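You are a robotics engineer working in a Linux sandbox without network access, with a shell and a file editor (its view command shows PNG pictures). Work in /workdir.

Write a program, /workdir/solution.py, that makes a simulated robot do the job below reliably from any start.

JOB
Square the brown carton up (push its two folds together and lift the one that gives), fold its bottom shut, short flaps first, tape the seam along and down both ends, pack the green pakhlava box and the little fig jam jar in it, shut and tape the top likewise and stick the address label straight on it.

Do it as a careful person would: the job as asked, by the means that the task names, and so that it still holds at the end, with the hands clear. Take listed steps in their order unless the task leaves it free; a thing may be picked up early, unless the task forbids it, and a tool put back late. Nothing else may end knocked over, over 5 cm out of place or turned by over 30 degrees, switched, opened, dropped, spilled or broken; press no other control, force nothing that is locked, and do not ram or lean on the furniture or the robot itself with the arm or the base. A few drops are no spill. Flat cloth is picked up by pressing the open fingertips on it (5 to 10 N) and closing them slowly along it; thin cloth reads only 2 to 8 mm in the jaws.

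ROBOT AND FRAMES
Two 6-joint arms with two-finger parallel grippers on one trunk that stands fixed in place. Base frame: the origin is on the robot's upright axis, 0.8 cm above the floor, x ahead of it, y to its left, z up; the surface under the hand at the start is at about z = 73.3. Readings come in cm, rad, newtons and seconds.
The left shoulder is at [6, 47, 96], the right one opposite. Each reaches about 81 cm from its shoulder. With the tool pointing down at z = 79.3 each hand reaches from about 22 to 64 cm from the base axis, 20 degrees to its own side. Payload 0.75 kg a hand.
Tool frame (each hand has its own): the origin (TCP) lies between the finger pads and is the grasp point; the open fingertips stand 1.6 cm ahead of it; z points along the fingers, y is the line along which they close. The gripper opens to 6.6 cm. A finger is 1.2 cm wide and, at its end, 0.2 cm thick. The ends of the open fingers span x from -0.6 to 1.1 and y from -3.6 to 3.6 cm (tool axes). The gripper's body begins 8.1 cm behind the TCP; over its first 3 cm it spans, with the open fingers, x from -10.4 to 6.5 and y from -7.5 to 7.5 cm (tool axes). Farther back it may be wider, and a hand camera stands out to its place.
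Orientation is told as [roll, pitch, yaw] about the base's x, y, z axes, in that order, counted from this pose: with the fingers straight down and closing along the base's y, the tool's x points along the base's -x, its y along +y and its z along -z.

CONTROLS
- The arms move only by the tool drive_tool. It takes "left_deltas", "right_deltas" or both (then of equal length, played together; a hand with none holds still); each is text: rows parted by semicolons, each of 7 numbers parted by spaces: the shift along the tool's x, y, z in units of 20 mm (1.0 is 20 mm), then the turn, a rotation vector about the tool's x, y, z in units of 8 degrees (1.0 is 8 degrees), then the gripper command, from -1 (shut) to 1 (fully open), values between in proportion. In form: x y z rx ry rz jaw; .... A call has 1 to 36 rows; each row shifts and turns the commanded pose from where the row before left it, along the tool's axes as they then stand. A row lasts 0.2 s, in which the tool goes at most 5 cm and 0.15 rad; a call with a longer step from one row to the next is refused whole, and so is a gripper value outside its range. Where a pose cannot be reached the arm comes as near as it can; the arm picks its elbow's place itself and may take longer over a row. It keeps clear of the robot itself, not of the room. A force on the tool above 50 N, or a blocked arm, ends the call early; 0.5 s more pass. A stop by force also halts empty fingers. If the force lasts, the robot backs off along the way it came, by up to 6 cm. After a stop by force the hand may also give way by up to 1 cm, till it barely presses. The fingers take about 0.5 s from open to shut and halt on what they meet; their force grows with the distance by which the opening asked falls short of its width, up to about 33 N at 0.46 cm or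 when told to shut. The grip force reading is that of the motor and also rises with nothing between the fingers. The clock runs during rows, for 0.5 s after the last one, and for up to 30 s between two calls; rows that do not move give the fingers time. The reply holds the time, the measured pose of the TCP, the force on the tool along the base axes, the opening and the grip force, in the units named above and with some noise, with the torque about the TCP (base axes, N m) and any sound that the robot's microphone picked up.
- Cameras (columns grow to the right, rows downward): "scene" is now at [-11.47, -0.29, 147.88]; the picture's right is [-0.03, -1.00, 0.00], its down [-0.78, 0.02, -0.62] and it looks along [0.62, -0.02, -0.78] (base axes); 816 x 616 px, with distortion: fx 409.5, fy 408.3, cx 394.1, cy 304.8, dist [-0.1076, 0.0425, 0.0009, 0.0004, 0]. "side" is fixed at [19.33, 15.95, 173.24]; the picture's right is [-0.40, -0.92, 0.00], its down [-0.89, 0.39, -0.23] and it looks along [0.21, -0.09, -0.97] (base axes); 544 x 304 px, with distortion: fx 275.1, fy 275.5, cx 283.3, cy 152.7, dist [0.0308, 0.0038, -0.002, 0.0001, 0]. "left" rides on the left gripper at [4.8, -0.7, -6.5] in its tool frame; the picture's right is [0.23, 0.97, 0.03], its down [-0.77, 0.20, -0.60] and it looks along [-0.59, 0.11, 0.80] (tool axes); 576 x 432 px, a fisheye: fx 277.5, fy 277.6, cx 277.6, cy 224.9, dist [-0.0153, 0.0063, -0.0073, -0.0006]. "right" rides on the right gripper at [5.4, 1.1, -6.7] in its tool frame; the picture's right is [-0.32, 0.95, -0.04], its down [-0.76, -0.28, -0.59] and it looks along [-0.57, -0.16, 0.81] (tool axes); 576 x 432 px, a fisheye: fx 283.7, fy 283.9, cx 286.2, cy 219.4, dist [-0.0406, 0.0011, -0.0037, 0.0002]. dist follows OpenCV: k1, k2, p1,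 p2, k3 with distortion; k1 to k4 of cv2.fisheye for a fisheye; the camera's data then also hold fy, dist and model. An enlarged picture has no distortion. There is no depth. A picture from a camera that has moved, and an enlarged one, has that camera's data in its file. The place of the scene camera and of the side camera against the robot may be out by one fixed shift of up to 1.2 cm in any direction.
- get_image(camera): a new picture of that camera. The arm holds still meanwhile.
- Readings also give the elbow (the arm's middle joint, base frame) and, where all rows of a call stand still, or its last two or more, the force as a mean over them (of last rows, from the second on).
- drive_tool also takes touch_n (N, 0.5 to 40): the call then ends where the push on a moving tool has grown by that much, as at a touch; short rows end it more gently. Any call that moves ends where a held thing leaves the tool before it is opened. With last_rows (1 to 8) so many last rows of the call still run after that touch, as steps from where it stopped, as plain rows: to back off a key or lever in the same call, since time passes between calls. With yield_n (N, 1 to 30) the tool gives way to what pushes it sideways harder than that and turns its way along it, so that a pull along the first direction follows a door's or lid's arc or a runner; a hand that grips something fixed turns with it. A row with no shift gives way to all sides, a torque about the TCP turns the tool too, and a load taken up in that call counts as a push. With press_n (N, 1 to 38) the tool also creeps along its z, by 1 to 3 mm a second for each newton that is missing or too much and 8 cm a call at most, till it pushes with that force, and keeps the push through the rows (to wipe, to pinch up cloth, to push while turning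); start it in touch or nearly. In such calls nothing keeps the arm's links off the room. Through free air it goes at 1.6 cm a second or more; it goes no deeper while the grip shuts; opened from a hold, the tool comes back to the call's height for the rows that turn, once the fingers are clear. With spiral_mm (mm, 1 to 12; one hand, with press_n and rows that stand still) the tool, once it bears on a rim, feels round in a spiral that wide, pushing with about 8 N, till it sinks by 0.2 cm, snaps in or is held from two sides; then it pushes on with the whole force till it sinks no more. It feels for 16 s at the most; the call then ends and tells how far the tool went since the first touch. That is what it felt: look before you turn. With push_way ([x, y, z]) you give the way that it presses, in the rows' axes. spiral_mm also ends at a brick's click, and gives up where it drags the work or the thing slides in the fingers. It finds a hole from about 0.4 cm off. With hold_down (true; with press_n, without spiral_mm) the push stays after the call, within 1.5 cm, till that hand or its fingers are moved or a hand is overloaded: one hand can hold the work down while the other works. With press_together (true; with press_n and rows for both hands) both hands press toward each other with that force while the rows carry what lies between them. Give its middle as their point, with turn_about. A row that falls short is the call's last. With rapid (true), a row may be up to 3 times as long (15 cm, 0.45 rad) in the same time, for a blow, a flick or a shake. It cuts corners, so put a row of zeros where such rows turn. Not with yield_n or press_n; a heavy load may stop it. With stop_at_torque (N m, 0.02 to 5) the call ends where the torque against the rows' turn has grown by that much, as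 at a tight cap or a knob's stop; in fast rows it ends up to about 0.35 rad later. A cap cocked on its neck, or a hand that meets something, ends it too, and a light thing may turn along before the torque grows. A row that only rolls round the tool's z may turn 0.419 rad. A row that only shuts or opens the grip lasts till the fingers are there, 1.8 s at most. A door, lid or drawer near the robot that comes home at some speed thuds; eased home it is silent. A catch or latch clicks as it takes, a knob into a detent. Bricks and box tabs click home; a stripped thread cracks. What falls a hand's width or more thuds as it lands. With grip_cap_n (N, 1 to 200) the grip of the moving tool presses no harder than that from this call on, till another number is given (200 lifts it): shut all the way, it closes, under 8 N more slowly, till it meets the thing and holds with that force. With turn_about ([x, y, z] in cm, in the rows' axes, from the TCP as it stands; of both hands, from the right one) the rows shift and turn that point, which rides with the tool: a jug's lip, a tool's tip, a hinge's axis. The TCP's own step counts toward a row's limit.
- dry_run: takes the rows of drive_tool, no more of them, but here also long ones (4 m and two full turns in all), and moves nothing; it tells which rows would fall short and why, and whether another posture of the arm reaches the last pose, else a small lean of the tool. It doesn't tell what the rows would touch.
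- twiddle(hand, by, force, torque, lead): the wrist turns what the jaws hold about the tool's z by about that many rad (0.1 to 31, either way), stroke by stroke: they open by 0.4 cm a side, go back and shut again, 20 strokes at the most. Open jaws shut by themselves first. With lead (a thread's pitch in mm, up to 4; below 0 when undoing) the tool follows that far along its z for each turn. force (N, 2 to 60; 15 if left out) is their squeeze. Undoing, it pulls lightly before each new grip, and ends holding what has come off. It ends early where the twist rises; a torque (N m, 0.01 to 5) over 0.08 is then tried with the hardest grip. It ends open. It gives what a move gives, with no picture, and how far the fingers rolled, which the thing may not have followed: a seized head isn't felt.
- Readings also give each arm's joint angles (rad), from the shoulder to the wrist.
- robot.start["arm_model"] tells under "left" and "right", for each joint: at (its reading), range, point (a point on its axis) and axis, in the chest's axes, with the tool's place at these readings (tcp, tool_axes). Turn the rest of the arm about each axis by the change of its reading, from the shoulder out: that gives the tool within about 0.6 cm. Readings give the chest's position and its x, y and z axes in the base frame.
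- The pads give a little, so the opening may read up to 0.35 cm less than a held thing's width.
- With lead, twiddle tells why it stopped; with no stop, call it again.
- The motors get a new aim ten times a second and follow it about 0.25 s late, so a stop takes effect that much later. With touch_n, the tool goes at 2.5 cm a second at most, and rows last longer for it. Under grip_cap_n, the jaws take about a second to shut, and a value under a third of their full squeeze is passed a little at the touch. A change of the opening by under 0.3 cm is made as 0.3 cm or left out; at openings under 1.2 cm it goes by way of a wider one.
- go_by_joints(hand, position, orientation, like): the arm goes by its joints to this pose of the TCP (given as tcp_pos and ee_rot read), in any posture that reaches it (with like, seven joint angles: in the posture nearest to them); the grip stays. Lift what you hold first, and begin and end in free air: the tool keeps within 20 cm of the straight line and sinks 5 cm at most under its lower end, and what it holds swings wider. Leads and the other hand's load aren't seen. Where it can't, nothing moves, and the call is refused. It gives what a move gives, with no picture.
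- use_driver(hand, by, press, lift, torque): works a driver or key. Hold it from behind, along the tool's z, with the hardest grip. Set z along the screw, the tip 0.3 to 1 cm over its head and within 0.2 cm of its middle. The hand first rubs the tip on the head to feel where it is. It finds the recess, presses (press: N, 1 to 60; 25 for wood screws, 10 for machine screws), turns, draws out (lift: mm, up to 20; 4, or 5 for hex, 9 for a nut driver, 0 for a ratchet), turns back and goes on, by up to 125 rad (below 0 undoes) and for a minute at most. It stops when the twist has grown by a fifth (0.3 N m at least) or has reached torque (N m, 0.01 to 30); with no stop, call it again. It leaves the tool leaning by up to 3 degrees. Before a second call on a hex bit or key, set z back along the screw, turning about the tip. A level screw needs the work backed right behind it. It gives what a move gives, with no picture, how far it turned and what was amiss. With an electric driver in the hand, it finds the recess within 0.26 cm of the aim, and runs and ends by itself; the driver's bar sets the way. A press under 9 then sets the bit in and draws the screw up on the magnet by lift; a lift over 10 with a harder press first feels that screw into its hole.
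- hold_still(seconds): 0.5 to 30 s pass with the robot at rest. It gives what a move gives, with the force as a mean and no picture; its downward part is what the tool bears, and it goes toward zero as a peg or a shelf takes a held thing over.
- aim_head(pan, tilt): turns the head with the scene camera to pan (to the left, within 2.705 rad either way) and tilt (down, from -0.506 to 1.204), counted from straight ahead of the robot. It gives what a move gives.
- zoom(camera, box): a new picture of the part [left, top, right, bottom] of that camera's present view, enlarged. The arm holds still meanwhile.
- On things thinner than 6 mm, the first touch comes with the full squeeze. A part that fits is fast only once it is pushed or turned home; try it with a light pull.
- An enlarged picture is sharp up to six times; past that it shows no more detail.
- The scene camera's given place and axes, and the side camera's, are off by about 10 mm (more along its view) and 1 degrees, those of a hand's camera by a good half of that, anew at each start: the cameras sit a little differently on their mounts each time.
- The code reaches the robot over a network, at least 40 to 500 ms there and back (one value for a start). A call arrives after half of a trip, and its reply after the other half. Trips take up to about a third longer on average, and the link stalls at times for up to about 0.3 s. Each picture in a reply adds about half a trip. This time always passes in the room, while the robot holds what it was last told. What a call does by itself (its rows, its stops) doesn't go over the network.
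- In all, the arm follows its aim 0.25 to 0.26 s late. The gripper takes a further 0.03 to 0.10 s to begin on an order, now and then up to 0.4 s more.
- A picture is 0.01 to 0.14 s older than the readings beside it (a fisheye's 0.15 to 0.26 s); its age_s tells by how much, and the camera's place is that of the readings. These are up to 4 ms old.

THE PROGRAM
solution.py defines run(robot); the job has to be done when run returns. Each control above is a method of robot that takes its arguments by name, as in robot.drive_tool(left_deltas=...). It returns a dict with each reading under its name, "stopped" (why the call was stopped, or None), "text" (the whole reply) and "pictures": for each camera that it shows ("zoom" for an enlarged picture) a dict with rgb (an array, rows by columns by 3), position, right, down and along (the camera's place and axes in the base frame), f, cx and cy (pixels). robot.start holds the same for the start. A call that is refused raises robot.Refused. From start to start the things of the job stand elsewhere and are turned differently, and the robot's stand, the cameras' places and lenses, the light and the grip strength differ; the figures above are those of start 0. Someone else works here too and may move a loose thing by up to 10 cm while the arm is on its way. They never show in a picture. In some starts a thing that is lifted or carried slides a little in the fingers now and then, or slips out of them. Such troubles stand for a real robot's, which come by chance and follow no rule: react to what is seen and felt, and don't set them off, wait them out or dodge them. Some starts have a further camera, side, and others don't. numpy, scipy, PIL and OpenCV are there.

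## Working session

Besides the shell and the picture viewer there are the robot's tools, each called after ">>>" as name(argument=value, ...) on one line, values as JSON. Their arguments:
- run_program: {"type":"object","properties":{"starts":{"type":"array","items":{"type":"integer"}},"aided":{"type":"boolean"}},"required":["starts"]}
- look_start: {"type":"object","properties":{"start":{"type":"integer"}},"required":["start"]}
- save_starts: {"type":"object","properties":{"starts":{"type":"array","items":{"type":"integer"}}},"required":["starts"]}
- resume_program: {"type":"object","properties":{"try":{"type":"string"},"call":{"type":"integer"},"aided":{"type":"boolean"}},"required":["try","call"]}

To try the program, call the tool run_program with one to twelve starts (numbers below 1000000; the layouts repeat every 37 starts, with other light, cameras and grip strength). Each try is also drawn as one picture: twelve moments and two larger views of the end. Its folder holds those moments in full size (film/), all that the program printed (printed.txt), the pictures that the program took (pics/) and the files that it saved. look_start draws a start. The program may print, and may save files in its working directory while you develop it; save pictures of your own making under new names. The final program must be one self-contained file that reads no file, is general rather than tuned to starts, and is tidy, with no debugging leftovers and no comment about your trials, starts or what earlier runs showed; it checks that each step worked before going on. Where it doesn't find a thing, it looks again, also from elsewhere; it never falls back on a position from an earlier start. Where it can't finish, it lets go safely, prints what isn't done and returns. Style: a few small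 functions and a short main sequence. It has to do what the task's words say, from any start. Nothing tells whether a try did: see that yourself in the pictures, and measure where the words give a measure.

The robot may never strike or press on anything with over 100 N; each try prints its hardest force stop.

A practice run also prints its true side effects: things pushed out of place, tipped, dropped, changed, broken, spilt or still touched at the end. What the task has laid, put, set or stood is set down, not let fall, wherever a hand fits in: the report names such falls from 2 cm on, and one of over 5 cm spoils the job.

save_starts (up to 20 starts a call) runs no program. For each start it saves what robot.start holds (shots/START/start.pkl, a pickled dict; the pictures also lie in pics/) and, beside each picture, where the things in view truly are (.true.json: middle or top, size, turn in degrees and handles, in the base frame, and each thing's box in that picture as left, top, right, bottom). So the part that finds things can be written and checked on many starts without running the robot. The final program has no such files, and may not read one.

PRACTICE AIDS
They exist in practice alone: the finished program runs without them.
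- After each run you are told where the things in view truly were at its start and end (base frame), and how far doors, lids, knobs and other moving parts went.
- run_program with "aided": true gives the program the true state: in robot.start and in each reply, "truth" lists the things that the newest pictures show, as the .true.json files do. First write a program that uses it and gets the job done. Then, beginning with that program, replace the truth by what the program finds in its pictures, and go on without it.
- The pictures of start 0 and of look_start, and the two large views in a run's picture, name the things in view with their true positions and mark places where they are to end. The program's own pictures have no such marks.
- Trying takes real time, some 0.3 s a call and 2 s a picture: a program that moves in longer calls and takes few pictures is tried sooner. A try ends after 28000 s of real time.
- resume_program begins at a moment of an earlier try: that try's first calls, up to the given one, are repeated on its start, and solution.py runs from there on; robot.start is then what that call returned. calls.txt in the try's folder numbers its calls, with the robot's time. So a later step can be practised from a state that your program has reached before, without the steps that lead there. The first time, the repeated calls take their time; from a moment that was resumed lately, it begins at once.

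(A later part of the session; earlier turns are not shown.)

View /workdir/m.png

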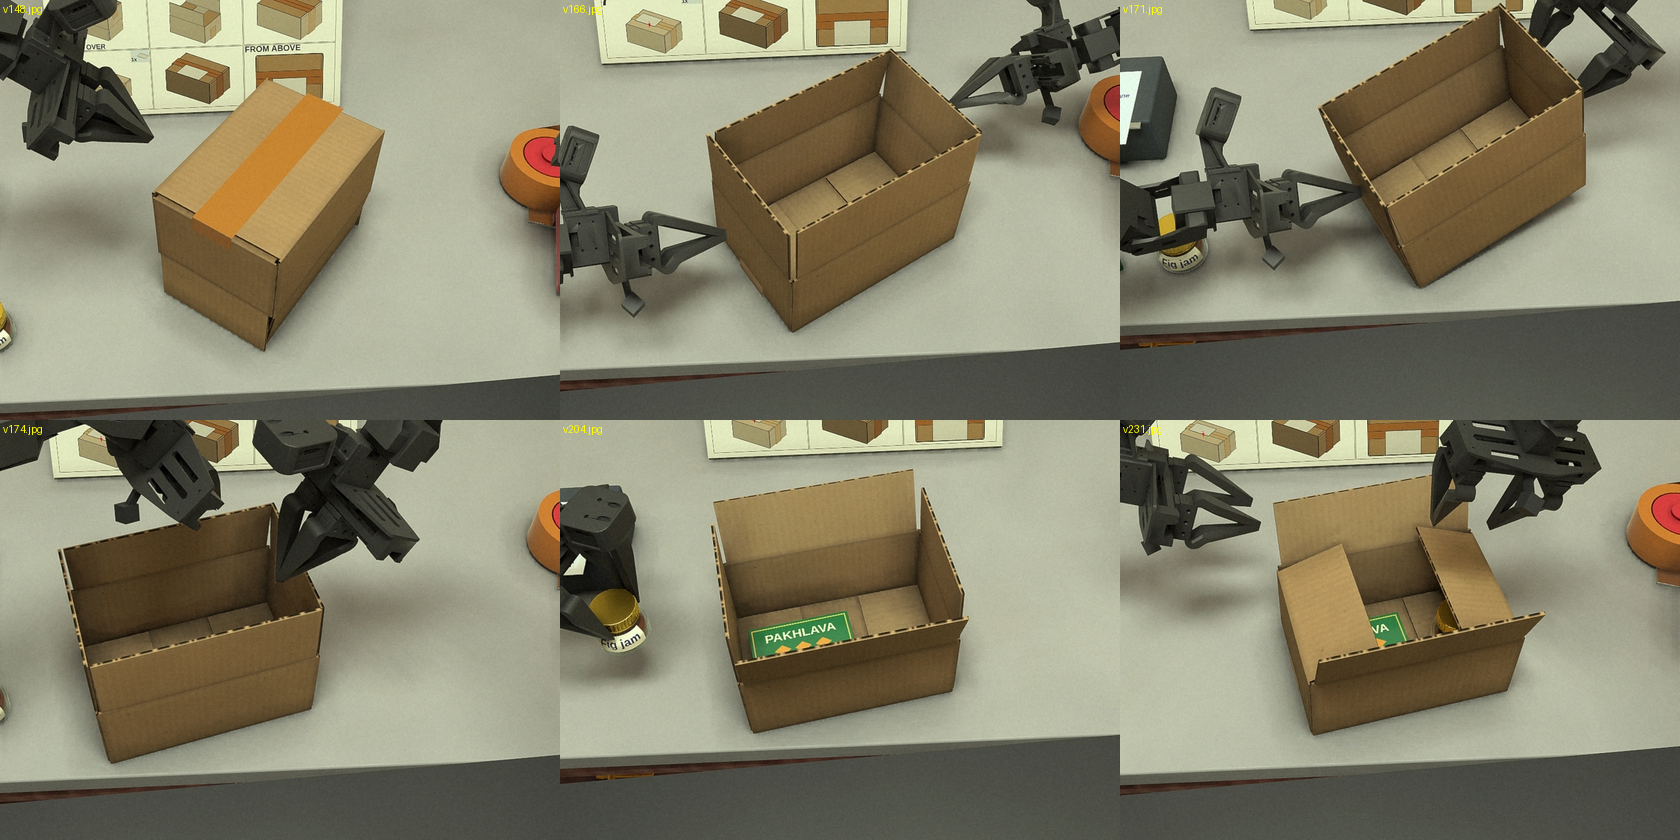

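```bash
cd /workdir && wc -l src/*.py && cat src/a_geometry.py src/b_arms.py
```

```text
  179 src/a_geometry.py
  197 src/b_arms.py
   72 src/c_things.py
   89 src/d_vision.py
  462 src/e_steps.py
  118 src/z_dev.py
 1117 total
"""Erects, packs, tapes and labels a carton with two arms.

Lengths are in cm, angles in degrees, forces in newtons; poses are 4 x 4 matrices, alone or stacked.
A hand's pose is that of the point between its fingertips. A carton's frame has x along its
length, from the left hand's end to the right hand's, y away from the robot and z up.
"""
from collections import namedtuple

import cv2
import numpy as np
from numpy.linalg import inv, norm
from scipy.optimize import least_squares
from scipy.spatial.transform import Rotation


class Trouble(Exception):
    """A step did not come out as it should."""


# ------------------------------------------------------------------ geometry

X, Y, Z = range(3)


def sin(angle):
    return np.sin(np.radians(angle))


def cos(angle):
    return np.cos(np.radians(angle))


def atan(y, x):
    return np.degrees(np.arctan2(y, x))


def wrap(angle, period=360):
    return (angle + period / 2) % period - period / 2


def shift(x=0.0, y=0.0, z=0.0):
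    offset = np.stack(np.broadcast_arrays(x, y, z), -1)
    frame = np.tile(np.eye(4), offset.shape[:-1] + (1, 1))
    frame[..., :3, 3] = offset
    return frame


def spin(axis, angle):
    frame, i, j = np.tile(np.eye(4), np.shape(angle) + (1, 1)), (axis + 1) % 3, (axis + 2) % 3
    frame[..., i, i] = frame[..., j, j] = cos(angle)
    frame[..., j, i], frame[..., i, j] = sin(angle), -sin(angle)
    return frame


def spot(x, y, z, yaw):
    return shift(x, y, z) @ spin(Z, yaw)


def aim(x, y, z, bearing, dip, roll=0):
    """A hand at (x, y, z) that points along the bearing and down by dip, its camera underneath."""
    return spot(x, y, z, bearing) @ spin(Y, 90 + np.asarray(dip)) @ spin(Z, roll)


def place(frame):
    return frame[..., :3, 3]


def yaw_of(frame):
    return atan(frame[..., 1, 0], frame[..., 0, 0])


def carried(frame, points):
    return np.asarray(points, float) @ np.swapaxes(frame[..., :3, :3], -1, -2) + frame[..., None, :3, 3]


def difference(goal, frame):
    """Shift and rotation vector, in base axes, that take frame to goal."""
    turn = Rotation.from_matrix(goal[..., :3, :3] @ np.swapaxes(frame[..., :3, :3], -1, -2))
    return np.concatenate([place(goal) - place(frame), turn.as_rotvec(degrees=True)], -1)


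def moved(frame, step):
    result = shift(*step[:3]) @ frame
    result[:3, :3] = Rotation.from_rotvec(step[3:], degrees=True).as_matrix() @ frame[:3, :3]
    return result


def grid(*axes):
    return [values.ravel() for values in np.meshgrid(*axes)]


Block = namedtuple("Block", "frame size")  # stands on its frame's origin


def clearance(balls, blocks):
    """The least gap between balls (x, y, z, radius) and blocks."""
    least = np.full(balls.shape[:-2], np.inf)
    for frame, size in blocks:
        beyond = abs(carried(inv(frame @ shift(z=size[2] / 2)), balls[..., :3])) - np.divide(size, 2)
        gaps = norm(np.maximum(beyond, 0), axis=-1) + np.minimum(beyond.max(-1), 0) - balls[..., 3]
        least = np.minimum(least, gaps.min(-1))
    return least


def balls_at(frame, balls):
    centres = carried(frame, balls[:, :3])
    return np.concatenate([centres, np.broadcast_to(balls[:, 3:], centres.shape[:-1] + (1,))], -1)


# ------------------------------------------------------------------ the arms' build

HANDS = LEFT, RIGHT = "left", "right"
SHOULDER = {LEFT: shift(6, 47, 96), RIGHT: shift(6, -47, 96)}
JOINT_SIGNS = {LEFT: np.array([-1, 1, 1, -1, 1, -1]), RIGHT: np.ones(6)}
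LOWEST, HIGHEST = np.array([[-165, -95, 30, -166, -97, -166], [165, 62, 168, 166, 118, 166]])
UPPER_ARM, ELBOW_OFFSET, FOREARM = 30, 5.955, 30
WRIST_TO_TIPS, TIPS_TO_TCP = shift(0.35, 0, 21.52), shift(-0.35, 0, -1.55)
STIFFNESS = np.radians([70, 265, 227, 78, 45, 10.4])  # N m for each degree
SAG = np.array([0, 0.15, 0.155, 0.57, 0.29, 0])  # degrees for each N m of weight
FRICTION = np.array([0.115, 0.17, 0.17, 0.115, 0.23, 0.14])
LOAD_FRICTION = np.array([0, 0.08, 0.08, 0.23, 0, 0])
PLATFORM = Block(shift(-12), (60, 140, 83.3))
BODY = [Block(shift(6, 47), (20, 20, 100)), Block(shift(6, -47), (20, 20, 100)), Block(shift(-18), (20, 30, 160))]
HAND_BALLS = np.array(
    [(x, y, -10, 1.3) for x in (-1.2, 0.6) for y in (-6.2, -3.7, -1.2, 1.2, 3.7, 6.2)]
    + [(5, 0, -9.6, 1.1), (-8.5, 0, -13.6, 2.9), (-1.3, 0, -13, 2.9), (-0.3, 0, -17, 3), (-0.3, 0, -21.5, 3.4)])


def hand_balls(jaw):
    fingers = [(0, side * (jaw / 2 + 0.2 * radius), -depth, radius)
               for side in (-1, 1) for depth, radius in ((0.5, 0.5), (2, 1), (4, 1.7), (6.5, 2.4))]
    return np.vstack([fingers, HAND_BALLS])


def links(hand, joints):
    """The frames of the elbow, the wrist and the fingertips."""
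    q = np.moveaxis(joints, -1, 0)
    elbow = SHOULDER[hand] @ spin(Z, q[0]) @ spin(Y, q[1]) @ shift(ELBOW_OFFSET, 0, UPPER_ARM)
    wrist = elbow @ spin(Y, q[2]) @ shift(z=FOREARM)
    return elbow, wrist, wrist @ spin(Z, q[3]) @ spin(Y, q[4]) @ spin(Z, q[5]) @ WRIST_TO_TIPS


def postures(hand, pose):
    """Both sets of joint angles for a pose, and the room that each has to spare, roughly in cm."""
    x, y, z = np.moveaxis(place(inv(SHOULDER[hand]) @ pose @ inv(WRIST_TO_TIPS)), -1, 0)
    upper, kink, span = np.hypot(UPPER_ARM, ELBOW_OFFSET), atan(ELBOW_OFFSET, UPPER_ARM), norm([x, y, z], axis=0)
    bend = np.degrees(np.arccos(np.clip((span ** 2 - upper ** 2 - FOREARM ** 2) / (2 * upper * FOREARM), -1, 1)))
    lean = atan(np.hypot(x, y), z) - atan(FOREARM * sin(bend), upper + FOREARM * cos(bend))
    w = spin(Y, -lean - bend) @ spin(Z, -atan(y, x)) @ pose
    one = np.stack([atan(y, x), lean - kink, bend + kink, atan(w[..., 1, 2], w[..., 0, 2]),
                    atan(norm(w[..., :2, 2], axis=-1), w[..., 2, 2]), atan(w[..., 2, 1], -w[..., 2, 0])], -1)
    both = np.stack([one, wrap(one * [1, 1, 1, 1, -1, 1] + [0, 0, 0, 180, 0, 180])])
    room = np.minimum(both - LOWEST, HIGHEST - both)[..., [1, 3, 4, 5]].min(-1) / 2
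    return both, np.minimum(room, np.minimum(59.5 - span, span - 16))


def jacobian(hand, joints):
    poses = links(hand, joints + 0.01 * np.eye(7, 6))[2]
    return poses[6], difference(poses[:6], poses[6]).T / 0.01


def follow(hand, pose, before):
    """Joint angles near those before that put the fingertips in place; at a limit the hand leans."""
    weights, joints = np.array([1, 1, 1, 0.07, 0.07, 0.07]), np.clip(before, LOWEST, HIGHEST)
    for _ in range(5):
        now, slopes = jacobian(hand, joints)
        excess = joints - np.clip(joints, LOWEST, HIGHEST)
        terms = np.vstack([slopes * weights[:, None], 0.005 * np.eye(6), np.diag(excess != 0)])
        wanted = np.concatenate([difference(pose, now) * weights, 0.005 * (before - joints), -0.99 * excess])
        joints = joints + np.linalg.lstsq(terms, wanted, rcond=None)[0]
    return joints


def weight_torques(hand, joints, load):
    elbow, wrist, tips = (place(frame)[:, 2] for frame in links(hand, joints + 0.01 * np.eye(7, 6)))
    energy = 0.0981 * (0.7 * elbow + 0.92 * wrist + (0.28 + load) * tips)
    return (energy[:6] - energy[6]) / np.radians(0.01)


# ------------------------------------------------------------------ moving the arms

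Way = namedtuple("Way", "poses jaw push", defaults=(None, 0))  # jaw: opening; push: force in base axes
ROW_TIME, ROWS_PER_CALL, WIDE_OPEN = 0.2, 36, 6.6


class Arm:
    """One arm: what it was last told, and how to tell it more."""

    def __init__(self, hand, reply):
        self.hand, self.load, self.cargo = hand, 0, np.empty((0, 4))
        self.zeros = np.zeros(6)  # what the joints' readings are out by
        self.read(reply)
        self.jaw = self.opening
        self.start_anew()

    def read(self, reply):
        self.measured = np.degrees(np.delete(reply[f"{self.hand}_joint angles"], 2)) * JOINT_SIGNS[self.hand] + self.zeros
        self.at, self.opening = links(self.hand, self.measured)[2], reply[f"{self.hand}_gripper_width"]

    def tcp(self, joints):
        """The pose that the robot reads at these joint angles."""
        return links(self.hand, joints - self.zeros)[2] @ TIPS_TO_TCP

    def start_anew(self):
        self.pose, self.joints, self.sent = self.at, self.measured, self.tcp(self.measured)
        self.push, self.trend, self.adrift = np.zeros(3), np.zeros(6), True

    def balls(self, joints, jaw):
        elbow, wrist, tips = links(self.hand, joints)
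        forearm = np.array([(0, 0, -depth, 4) for depth in range(5, 31, 5)])
        return np.concatenate([balls_at(tips, np.vstack([hand_balls(jaw), self.cargo])), balls_at(wrist, forearm)], -2)

    def row(self, joints, jaw, push):
        """The row that leads to these joint angles, allowing for sag, friction and the wanted push."""
        self.trend = np.clip(self.trend + (joints - self.joints) / 0.17, -1, 1)
        self.joints, self.jaw, self.push = joints, jaw, push
        self.pose, slopes = jacobian(self.hand, joints)
        weight = weight_torques(self.hand, joints, self.load)
        lead = weight * SAG + self.trend * (FRICTION + abs(weight) * LOAD_FRICTION)
        lead += np.degrees(push @ slopes[:3]) / 100 / STIFFNESS
        step = difference(inv(self.sent) @ self.tcp(joints + lead), np.eye(4))
        step = np.round(step / max(1, norm(step[:3]) / 4.9, norm(step[3:]) / 8.5), 3)
        self.sent = self.sent @ moved(np.eye(4), step)
        return " ".join(f"{value:.6f}" for value in (*step[:3] / 2, *step[3:] / 8, np.clip(2 * jaw / WIDE_OPEN - 1, -1, 1)))

    def posture_for(self, poses):
        """Joint angles for the first of the poses from which the others are followed best."""
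        def miss(joints):
            total = abs(joints - self.joints).sum() / 400 + abs(joints[[3, 5]]).sum() / 200
            for pose in poses:
                for _ in range(3):
                    joints = follow(self.hand, pose, joints)
                total += norm(difference(pose, links(self.hand, joints)[2]))
            return total
        return min((follow(self.hand, poses[0], guess) for guess in postures(self.hand, poses[0])[0]), key=miss)

    def route(self, goal, jaw, blocks, other):
        """A path of joint angles to the goal, straight or by one waypoint, clear of blocks and the other arm."""
        spread = np.linspace(0, 1, 300)[:, None] ** 0.5 * [25, 25, 25, 50, 40, 50]
        vias = (self.joints + goal) / 2 + np.random.default_rng(0).normal(size=spread.shape) * spread
        best = None
        for batch in np.split(np.clip(vias, LOWEST, HIGHEST), [1, 60, 120, 180, 240]):
            paths = np.concatenate([np.linspace(self.joints, batch, 16)[:-1], np.linspace(batch, goal, 16)])
            balls = self.balls(paths, jaw)
            gaps = np.minimum(clearance(balls, blocks), gap_between(balls, other))
            gone, left = (norm(balls - balls[end], axis=-1).max(-1) for end in (0, -1))
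            wanted = np.minimum(3, np.minimum(gaps[0] + gone / 8, gaps[-1] + left / 8) - 0.5)
            lack = np.maximum(wanted - gaps, 0).max(0)
            costs = 300 * lack + norm(np.diff(balls, axis=0), axis=-1).max(-1).sum(0)
            pick = costs.argmin()
            if best is None or costs[pick] < best[0]:
                best = costs[pick], lack[pick], paths[:, pick]
            if best[1] < 0.1:
                break
        if best[1] > 2:
            raise Trouble(f"the {self.hand} arm finds no free way")
        return best[2]

    def paced(self, path):
        """The path at one set of joint angles for each row."""
        poses = links(self.hand, path)[2]
        steps = difference(poses[1:], poses[:-1])
        rows = np.max([abs(np.diff(path, axis=0)).max(1) / 8, norm(steps[:, :3], axis=1) / 4,
                       norm(steps[:, 3:], axis=1) / 7.5], 0) * (1.4 if self.load else 1)
        clock = np.cumsum([0, *rows])
        ticks = np.linspace(0, clock[-1], int(clock[-1]) + 2)[1:]
        return np.column_stack([np.interp(ticks, clock, joint) for joint in path.T])


def gap_between(balls, others):
    a, b = balls[..., :, None, :], others[..., None, :, :]
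    return (norm(a[..., :3] - b[..., :3], axis=-1) - a[..., 3] - b[..., 3]).min((-1, -2))


def padded(values, length):
    return [values[min(i, len(values) - 1)] for i in range(length)]


class Arms(dict):
    """Both arms, by hand."""

    def __init__(self, robot):
        super().__init__({hand: Arm(hand, robot.start) for hand in HANDS})
        self.robot, self.heard = robot, ""

    def call(self, control, **arguments):
        reply = getattr(self.robot, control)(**arguments)
        self.heard += reply["text"]
        halted = reply["stopped"] or "out of reach" in reply["text"]
        for arm in self.values():
            arm.read(reply)
            if halted:
                arm.start_anew()
        if halted:
            raise Trouble(f"the move was cut short: {reply['stopped'] or 'out of reach'}")

    def play(self, tracks, **options):
        length = max(map(len, tracks.values()))
        for first in range(0, length, ROWS_PER_CALL):
            rows = {f"{hand}_deltas": ";".join(self[hand].row(*state) for state in padded(track, length)[first:][:ROWS_PER_CALL])
                    for hand, track in tracks.items()}
            self.call("drive_tool", **rows, **options)

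    def glide(self, ways, speed=8):
        """Moves the hands in step and in straight lines through the poses of their ways."""
        tracks, stops = {}, {}
        for hand, way in ways.items():
            arm, poses = self[hand], np.reshape(way.poses, (-1, 4, 4))
            jaws = np.broadcast_to(arm.jaw if way.jaw is None else way.jaw, len(poses))
            stops[hand] = [(arm.pose, arm.jaw, arm.push), *zip(poses, jaws, np.broadcast_to(way.push, (len(poses), 3)))]
            tracks[hand] = [(follow(hand, arm.pose, arm.measured),)]
        length = max(map(len, stops.values()))
        for i in range(length - 1):
            legs = {hand: padded(stops[hand], length)[i:i + 2] for hand in ways}
            steps = {hand: difference(end[0], begin[0]) for hand, (begin, end) in legs.items()}
            seconds = max(max(norm(step[:3]) / speed, norm(step[3:]) / min(5 * speed, 34)) for step in steps.values())
            for part in np.linspace(0, 1, int(seconds / ROW_TIME) + 2)[1:]:
                for hand, (begin, end) in legs.items():
                    pose = moved(begin[0], part * steps[hand])
                    joints = follow(hand, pose, tracks[hand][-1][0])
                    if norm(place(links(hand, joints)[2] - pose)) > 1:
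                        raise Trouble(f"the work is out of the {hand} hand's reach")
                    tracks[hand].append((joints, *(a + part * (b - a) for a, b in zip(begin[1:], end[1:]))))
        self.play({hand: track[1:] for hand, track in tracks.items()})

    def move(self, hand, poses, jaw=None, push=0, speed=8):
        self.glide({hand: Way(poses, jaw, push)}, speed)

    def insist(self, ways):
        """Goes pose by pose against a resistance, each time aiming farther by what was missing."""
        leads = {hand: place(self[hand].pose - self[hand].at) for hand in ways}
        for i in range(max(len(way.poses) for way in ways.values())):
            goals = {hand: way.poses[min(i, len(way.poses) - 1)] for hand, way in ways.items()}
            self.glide({hand: Way(shift(*leads[hand]) @ goals[hand]) for hand in ways}, speed=5)
            for hand in ways:
                lead = leads[hand] + place(goals[hand] - self[hand].at)
                leads[hand] = lead / max(1, norm(lead) / 4)

    def travel(self, ways, blocks):
        """Takes the hands through free air to the first poses of their ways."""
        standing = {hand: arm.balls(arm.joints, arm.jaw) for hand, arm in self.items()}
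        tracks = {}
        for hand, way in ways.items():
            arm, other = self[hand], RIGHT if hand == LEFT else LEFT
            jaw = arm.jaw if way.jaw is None else way.jaw
            goal = arm.posture_for(np.reshape(way.poses, (-1, 4, 4)))
            path = arm.paced(arm.route(goal, max(jaw, arm.jaw), blocks, standing[other]))
            tracks[hand] = [(joints, width, np.zeros(3)) for joints, width in zip(path, np.linspace(arm.jaw, jaw, len(path) + 1)[1:])]
            standing[hand] = arm.balls(goal, jaw)
        length = max(map(len, tracks.values()))
        sweeps = [self[hand].balls(np.array([state[0] for state in padded(track, length)]), WIDE_OPEN) for hand, track in tracks.items()]
        together = len(sweeps) == 1 or gap_between(*sweeps).min() > 2
        for group in [tracks] if together else [dict([item]) for item in tracks.items()]:
            self.play(group)
        for hand in ways:
            if self[hand].adrift or abs(self[hand].measured - self[hand].joints).max() > 60 or norm(place(self[hand].pose - self[hand].at)) > 1:
                self.settle(self[hand])

    def settle(self, arm):
        """In free air: gives the robot the arm's pose and posture outright, for the rows to count from."""
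        arm.sent, arm.adrift = arm.tcp(arm.joints), False
        angles = Rotation.from_matrix((arm.sent @ spin(Y, 180))[:3, :3]).as_euler("xyz")
        self.call("go_by_joints", hand=arm.hand, position=place(arm.sent).tolist(), orientation=angles.tolist(),
                  like=np.insert(np.radians(arm.joints) * JOINT_SIGNS[arm.hand], 2, 0).tolist())
        self.move(arm.hand, arm.pose)

    def grip(self, hand, jaw, force=200):
        """Opens or shuts the fingers and returns the opening that they come to."""
        arm = self[hand]
        self.play({hand: [(arm.joints, jaw, arm.push)] * 3}, grip_cap_n=force)
        return arm.opening

    def wait(self, seconds):
        self.call("hold_still", seconds=seconds)
```

```bash
cd /workdir && cat src/c_things.py src/d_vision.py src/z_dev.py
```

```text
# ------------------------------------------------------------------ the things of the job

BOX, JAR, GUN, LABEL, CARTON = "green pakhlava box", "little fig jam jar", "red tape gun", "address label", "brown carton"
LONG, SHORT, WALL, FLAP, CARD = 22, 15, 10.1, 7.7, 0.4  # the carton's inner sizes
END, SIDE, FOLD = LONG / 2 + CARD, SHORT / 2 + CARD, (LONG + SHORT) / 2
FLAT, BOTTOM_NEAR, BOTTOM_UP, TOP_NEAR, TOP_UP = range(5)  # the carton's stances, a quarter turn apart
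MIDDLE_HEIGHT = [CARD, SIDE, WALL / 2 + FLAP + 0.1, SIDE, WALL / 2 + 0.2]
BOTTOM, TOP = range(2)
SHORT_FLAPS, LONG_FLAPS = slice(0, 2), slice(2, 4)  # of an end's left, right, far and near flap
ROLLER = shift(14.15, -5.05, 2.9)  # in the frame of the gun as it lies, x from its handle forward
GUN_PARTS = [Block(shift(-8.9, -1.75), (13, 2.4, 4.7)), Block(shift(4.3, 0.75), (11, 7.5, 5.8)),
             Block(shift(4.3, 0.75), (7.5, 11, 5.8)), Block(shift(12, -3.5), (7, 6, 5.8))]
GUN_BALLS = np.array([(-13.5, -1.75, 2.9, 2.2), (-9.5, -1.75, 2.9, 2.2), (13.5, -4.3, 2.9, 2.9)]
                     + [(4.3 + 3 * cos(angle), 0.75 + 3 * sin(angle), 2.9, 2.9) for angle in range(0, 360, 60)])
FEEDER = Block(shift(0, 2.6, -7.5), (12, 11.8, 7.5))  # in the frame of the label


def carton_parts(stance, flaps):
    """The corners of the carton's body and flaps, from the table under its middle."""
    if stance == FLAT:
        return [corners((2 * FOLD + CARD, WALL + 2 * FLAP, 1))]
    parts = [corners((2 * END, 2 * SIDE, WALL)) - (0, 0, WALL / 2)]
    for end, angles in zip((-1, 1), flaps):
        for bearing, angle in zip((180, 0, 90 * end, -90 * end), angles):
            width, reach, hinge = (LONG, SIDE, WALL / 2) if bearing % 180 else (SHORT - 0.7, END, WALL / 2 - CARD)
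            frame = spin(Z, bearing) @ shift(reach - CARD, 0, hinge) @ spin(Y, -angle) @ shift(CARD / 2)
            parts.append(carried(frame, corners((CARD, width, FLAP))) * (1, 1, end))
    return carried(shift(z=MIDDLE_HEIGHT[stance]) @ spin(X, -90 * stance), parts)


def corners(size):
    return np.column_stack(grid((-0.5, 0.5), (-0.5, 0.5), (0, 1))) * size


class Job:
    """The robot and all that is known of the work."""

    def __init__(self, robot):
        self.robot, self.arms = robot, Arms(robot)
        self.table = 74  # to within a cm or two, until it is measured
        self.lens = robot.start["pictures"]["scene"]
        self.eye, self.mount = camera_frame(self.lens), np.eye(4)  # the scene camera, and its place against the stated one
        self.things, self.limits = {}, []
        self.carton, self.stance, self.flaps = None, FLAT, np.zeros((2, 4))
        self.work_spot = self.pack_spot = self.gun_home = None

    @property
    def rim(self):
        """The carton's frame at the upper edge of its walls."""
        return self.carton @ shift(z=MIDDLE_HEIGHT[self.stance] + WALL / 2)

    @property
    def upper_flaps(self):
        return self.flaps[TOP if self.stance == TOP_UP else BOTTOM]

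    def blocks(self, *names):
        found = []
        for name in names:
            if name == CARTON and self.carton is not None:
                extent = abs(np.vstack(carton_parts(self.stance, self.flaps))).max(0)
                found.append(Block(self.carton, extent * (2, 2, 1)))
            elif name in self.things:
                thing = self.things[name]
                parts = {GUN: GUN_PARTS, LABEL: [FEEDER, Block(shift(), thing.size)]}.get(name, [Block(shift(), thing.size)])
                found += [Block(thing.frame @ part.frame, part.size) for part in parts]
        return found

    def travel(self, ways):
        room = [Block(shift(), (300, 300, self.table)), PLATFORM, *BODY, *self.limits]
        self.arms.travel(ways, room + self.blocks(CARTON, *self.things))


# ------------------------------------------------------------------ seeing

Picture = namedtuple("Picture", "rgb frame focus centre")
FINGER = np.array([(side * x, y, -depth) for depth, x, thickness in ((0, 0.5, 0.1), (0.3, 0.6, 0.11), (5.7, 2.4, 1.9))
                   for side in (-1, 1) for y in (0, thickness)])
SHOWN_POSES = [(20, 11, 106, 120, 5, 20), (18, 7, 112, 95, 45, 10), (25, 5, 107, 40, 0, 70), (31, 8, 93, 20, 0, 25),
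               (41, 14, 89, 90, 30, 15), (39, 7, 89, 100, 50, 45), (32, 6, 89, 105, 55, 20), (27, 11, 91, 145, 65, 25)]


def camera_frame(picture):
    return np.vstack([np.transpose([picture[key] for key in ("right", "down", "along", "position")]), [0, 0, 0, 1]])


def project(picture, points):
    view = (np.asarray(points) - place(picture.frame)) @ picture.frame[:3, :3]
    return view[..., :2] / view[..., 2:] * picture.focus + picture.centre


def look(job, point, half):
    """An enlarged picture from the scene camera, about 2 * half wide at the point."""
    lens, (x, y, depth) = job.lens, carried(inv(job.eye), [point])[0]
    middle = np.array([x, y]) / depth * lens["f"] * (1 + lens["dist"][0] * (x * x + y * y) / depth ** 2)
    reach = half * lens["f"] / depth * np.array([1, 0.75])
    middle = np.clip(middle + (lens["cx"], lens["cy"]), reach, lens["rgb"].shape[1::-1] - reach - 1)
    picture = job.robot.zoom(camera="scene", box=[int(edge) for edge in (*middle - reach, *middle + reach)])["pictures"]["zoom"]
    job.eye = camera_frame(picture) @ job.mount
    return Picture(blur(np.float32(picture["rgb"]), 1), job.eye, picture["f"], (picture["cx"], picture["cy"]))


def blur(image, sigma):
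    return cv2.GaussianBlur(image, (0, 0), sigma)


def silhouette(picture, parts):
    """Where the picture would show these convex parts."""
    canvas = np.zeros(picture.rgb.shape[:2], np.float32)
    for part in parts:
        cv2.fillConvexPoly(canvas, cv2.convexHull(np.int32(project(picture, part) * 16)), 1, shift=4)
    return canvas


def match(image, shape, pixel, offset, size, sigma, reach):
    """How far the shape's outline around the pixel is shifted in the image, and its contrast there."""
    edges = cv2.getRectSubPix(blur(shape, sigma) - blur(shape, 2 * sigma), (size, size), pixel.tolist())
    edges *= np.outer(np.hanning(size), np.hanning(size)) ** 0.5
    edges /= np.where(edges > 0, edges[edges > 0].sum(), -edges[edges < 0].sum())
    contrast = cv2.matchTemplate(cv2.getRectSubPix(image, (size + 2 * reach,) * 2, (pixel + offset).tolist()), edges, cv2.TM_CCORR)
    return offset + np.subtract(cv2.minMaxLoc(contrast)[3], reach), contrast.max()


def see_fingertips(picture, arm):
    """Each open fingertip that shows clearly: its place in the hand and its pixel."""
    dark = -np.log(np.clip(picture.rgb.max(2), 60, 130))
    fingers = silhouette(picture, [carried(arm.at, (FINGER + (0, arm.opening / 2, 0)) * (1, side, 1)) for side in (-1, 1)])
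    rough, _ = match(dark, fingers, project(picture, place(arm.at)), 0, 341, 4, 170)
    for tip in np.array([(0, side * (arm.opening / 2 + 0.05), 0) for side in (-1, 1)]):
        pixel = project(picture, place(arm.at @ shift(*tip)))
        offset, contrast = match(dark, fingers, pixel, rough, 51, 1, 22)
        if contrast > 0.25:
            yield tip, pixel + offset


def calibrate(job):
    """Finds from pictures of the fingertips how the camera truly sits and what the joints' readings are out by."""
    def unpack(errors):
        camera, *zeros = np.split(errors * np.array([1.5] * 6 + [1, 0.15, 0.15, 2.5, 2.5, 2.5] * 2), 3)
        return moved(np.eye(4), camera), dict(zip(HANDS, zeros))

    def misses(errors):
        mount, zeros = unpack(errors)
        pixels = np.ravel([project(picture._replace(frame=picture.frame @ mount), place(links(hand, joints + zeros[hand])[2] @ shift(*tip))) - pixel
                           for picture, hand, joints, tip, pixel in sightings])
        return np.concatenate([pixels / (16 + pixels ** 2) ** 0.25, errors])

    sightings = []
    for x, y, z, bearing, dip, roll in SHOWN_POSES:
        job.travel(pair(shift(0, -10), lambda k: aim(x, k * y, z, -k * bearing, dip, k * roll), WIDE_OPEN))
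        for hand, arm in job.arms.items():
            picture = look(job, place(arm.at), 14)
            sightings += [(picture, hand, arm.measured, *seen) for seen in see_fingertips(picture, arm)]
    fit = least_squares(misses, np.zeros(18))
    if (abs(fit.fun[:-18]) < 2).sum() < 32:
        raise Trouble("the fingertips were not seen well enough")
    job.mount, zeros = unpack(fit.x)
    log("CAL", len(sightings), F(np.percentile(abs(fit.fun[:-18]), [50, 90, 100])), "cam", F(difference(job.eye @ job.mount, job.eye), 2), *[F(z, 2) for z in zeros.values()])
    for hand, arm in job.arms.items():
        arm.zeros = zeros[hand]




# ======================= DEV HOOK =======================
import pickle, traceback, time
np.set_printoptions(precision=1, suppress=True, linewidth=200)
_LOG = open('log.txt', 'w'); _REC = open('rec.pkl', 'wb'); _N = [CALL0, 0.0, '']
def log(*a): print(*a, file=_LOG, flush=True)
def F(v, n=1): return ','.join('%.*f' % (n, x) for x in v)
def FF(T): return F(place(T)) + '/%.0f' % yaw_of(T)
class Spy:
    def __init__(s, r): s.r = r; s.start = r.start; s.Refused = r.Refused; s.truth = {}
    def __getattr__(s, name):
        def f(**k):
            r = getattr(s.r, name)(**k); _N[0] += 1; _N[1] = r.get('clock', _N[1]); s.last = r
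            if r.get('pictures') and name in ('zoom', 'get_image'): s.truth = {t['name']: t for t in r.get('truth', [])}; s.pic = r['pictures'].get('zoom' if name == 'zoom' else k['camera'])
            return r
        return f
_call = Arms.call
def call(self, control, **k):
    try: _call(self, control, **k)
    finally:
        r = self.robot.last
        who = [f for f in traceback.extract_stack() if f.name not in ('call', 'spy', 'play', 'glide', 'move', 'run', '<lambda>', 'wait', 'attempt')][-1]
        hs = [h for h in HANDS if h + '_deltas' in k or k.get('hand') == h]
        extra = [l for l in r['text'].split('\n') if not l.startswith(('clock', 'left_', 'right_', 'left joints', 'right joints', 'chest', 'head', 'stops so'))]
        log('  .', _N[0], '%s:%d' % (who.name, who.lineno), *['%s e=%s r%.0f F=%s w%.1f' % (h[0], F(place(self[h].at - self[h].pose)), norm(difference(self[h].at, self[h].pose)[3:]), F(r[h + '_ft_force'], 0), self[h].opening) for h in hs], *([] if FAKE else extra))
        if _N[2] in OPT.get('trace', '').split(','):
            look(JOB, place(JOB.carton) + (0, 0, MIDDLE_HEIGHT[JOB.stance] + 4), 26); record(JOB, 'trace')
            if CARTON in JOB.robot.truth: log('     ', _N[0], FF(inv(JOB.carton) @ true_carton(JOB)), true_text(JOB))
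Arms.call = call
def true_carton(job):
    T = job.robot.truth; c = T.get(CARTON)
    if not c: return None
    st = job.stance; yaw = wrap(c['yaw'] + 70, 180) - 70
    th = [t['now'] for n, t in T.items() if n.endswith(('left wall', 'right wall'))] + [180 - t['now'] for n, t in T.items() if n.endswith('back wall')] + [88]
    return spot(*c['centre'][:2], job.table, yaw) @ shift(7.5 * cos(th[0]), {2: 7.7, 4: -7.7}.get(st, 0))
def true_text(job):
    T = job.robot.truth; c = T.get(CARTON, {})
    dz = c.get('centre', [0, 0, 0])[2] - job.table - [.2, .2, 12.7, 15.6, 5.3][job.stance]; dt = c.get('tilt', 0) - [0, 0, 90, 180, 90][job.stance]
    return ('dz%.1f tilt %s ' % (dz, dt) if abs(dz) > .25 or abs(dt) > 1 else '') + ' '.join(sorted(''.join(w[0] for w in n.split()[2:4])[::-1] + '=%d' % t['now'] for n, t in T.items() if abs(t.get('now', 0)) > 2.5 and 'back wall' not in n))
def record(job, kind, **extra):
    if FAKE: return
    cv2.imwrite('v%03d.jpg' % _N[0], np.ascontiguousarray(job.robot.pic['rgb'][..., ::-1]), [cv2.IMWRITE_JPEG_QUALITY, 98, cv2.IMWRITE_JPEG_SAMPLING_FACTOR, cv2.IMWRITE_JPEG_SAMPLING_FACTOR_444])
    pickle.dump(dict(n=_N[0], kind=kind, step=_N[2], pic={k: v for k, v in job.robot.pic.items() if k != 'rgb'}, truth=job.robot.truth, state=snapshot(job), **extra), _REC); _REC.flush()
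def plain(v):
    if isinstance(v, Block): return ('B', v.frame, v.size)
    if isinstance(v, dict): return {k: plain(x) for k, x in v.items() if k != 'rgb'}
    if isinstance(v, list): return [plain(x) for x in v]
    return v
def rich(v):
    if isinstance(v, tuple) and len(v) == 3 and isinstance(v[0], str): return Block(*v[1:])
    if isinstance(v, dict): return {k: rich(x) for k, x in v.items()}
    if isinstance(v, list): return [rich(x) for x in v]
    return v
def snapshot(job): return plain(dict(job={k: v for k, v in vars(job).items() if k not in ('robot', 'arms')}, arms={h: vars(a) for h, a in job.arms.items()}))
def find(job, name):
    if name == CARTON:
        look(job, place(job.carton) + (0, 0, MIDDLE_HEIGHT[job.stance]), 30); record(job, name)
        if FAKE and job.stance: return job.carton
        before, job.carton = job.carton, true_carton(job)
        log(' ', _N[0], 'CARTON', FF(job.carton), 'd', FF(inv(before) @ job.carton), true_text(job))
        if job.stance and any(t['now'] < 55 for n, t in job.robot.truth.items() if n.endswith('t wall') and 'now' in t): raise RuntimeError('collapsed')
        return job.carton
    look(job, place(job.things[name].frame), 26 if name == GUN else 19); record(job, name)
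    if not (FAKE and job.stance):
        t = job.robot.truth.get(name)
        if not t: log('  NO TRUTH', name); return job.things[name].frame
        job.things[name] = Block(spot(*t['centre'][:2], t['centre'][2] if name == LABEL else job.table, t['yaw']), np.array(t['size']))
        log(' ', _N[0], name, FF(job.things[name].frame), t['tilt'])
    return job.things[name].frame
def grip_on(job, name, grip):
    arm = job.arms[RIGHT if name == GUN else LEFT]; G0 = arm.at @ inv(grip)
    look(job, place(G0), 22 if name == GUN else 14); record(job, 'held ' + name, grip=grip)
    t = job.robot.truth.get(name)
    if FAKE or not t: return grip
    if name == LABEL:
        log('  label in hand', FF(G0), t['centre'], t['yaw'], t['tilt']); return grip
    def G(r): T = moved(G0, np.r_[0, 0, 0, r]); T[:3, 3] = t['centre']; return T @ shift(z=-2.9)
    T = G(least_squares(lambda r: np.r_[(carried(G(r), [(-9.35, -1.78, 2.9)])[0] - t['handles'][0]) / .05, (np.degrees(np.arccos(G(r)[2, 2])) - t['tilt']) / .3, r * .002], np.zeros(3)).x)
    log('  gun: roller off', F(place(inv(job.rim) @ T @ ROLLER) - place(inv(job.rim) @ G0 @ ROLLER)), 'grip', F(place(inv(T) @ arm.at)))
    return inv(T) @ arm.at
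_see = see_fingertips
def see_fingertips(picture, arm):
    if FAKE: return [(t, project(picture, place(arm.at @ shift(*t)))) for t in np.array([(0, 3, 0), (0, -3, 0)])]
    seen = list(_see(picture, arm)); record(JOB, 'tip', hand=arm.hand, seen=seen); return seen
def survey(job):
    job.arms.call('aim_head', pan=-0.1, tilt=0.9); park(job)
    look(job, (45, -10, 74), 72); record(job, 'wide')
    job.limits = [Block(shift(), (300, 300, 84)), Block(shift(90), (62, 300, 115))]
    calibrate(job); park(job)
    look(job, (45, -10, 74), 72); record(job, 'wide'); T = job.robot.truth
    job.table = T[CARTON]['foot_top_z'][0]; job.carton = flat = true_carton(job)
    job.limits = [Block(shift(*place(flat)) @ shift(23, 12) @ spin(Y, 35) @ shift(15), (30, 56, 34))]
    for name in (BOX, JAR, LABEL, GUN):
        job.things[name] = Block(shift(*T[name]['centre']) if name in T else shift(6, -34) @ flat, None); find(job, name)
def run(robot):
    global JOB
    spy = Spy(robot)
    if RESUME: spy.start = {**spy.hold_still(seconds=0.5), 'pictures': {'scene': pickle.loads(RESUME)['job']['lens']}}
    JOB = job = Job(spy); names = [n for n, _ in STEPS]; first = 0
    if RESUME:
        s = rich(pickle.loads(RESUME)); vars(job).update(s['job']); first = names.index(FROM)
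        job.lens['rgb'] = np.zeros((616, 816, 3), np.uint8)
        for h in HANDS: vars(job.arms[h]).update(s['arms'][h]); job.arms[h].read(spy.start)
    try:
        for name, step in STEPS[first:]:
            _N[2] = name; log('STEP', name, _N[0], 't=%.0f' % _N[1]); pickle.dump((_N[0], snapshot(job)), open('at_%s.pkl' % name, 'wb'))
            if name == UNTIL: break
            step(job)
            if name == 'spots': log('  work', FF(job.work_spot), 'pack', FF(job.pack_spot))
        log('DONE', _N[0], 't=%.0f' % _N[1])
    except Exception as e:
        log('FAILED', _N[2], repr(e), [(f.name, f.lineno) for f in traceback.extract_tb(e.__traceback__)[1:]])
    if not FAKE:
        look(job, place(job.carton) + (0, 0, 8), 30); record(job, 'end'); log('  END', true_text(job), [(n[:12], t['centre'], t['yaw'], t['tilt']) for n, t in job.robot.truth.items() if n in (BOX, JAR, LABEL)])
_roomiest = roomiest
def roomiest(*rooms):
    i = _roomiest(*rooms); log('  rooms', traceback.extract_stack()[-2].name, i, F(np.array(rooms)[:, i])); return i
```

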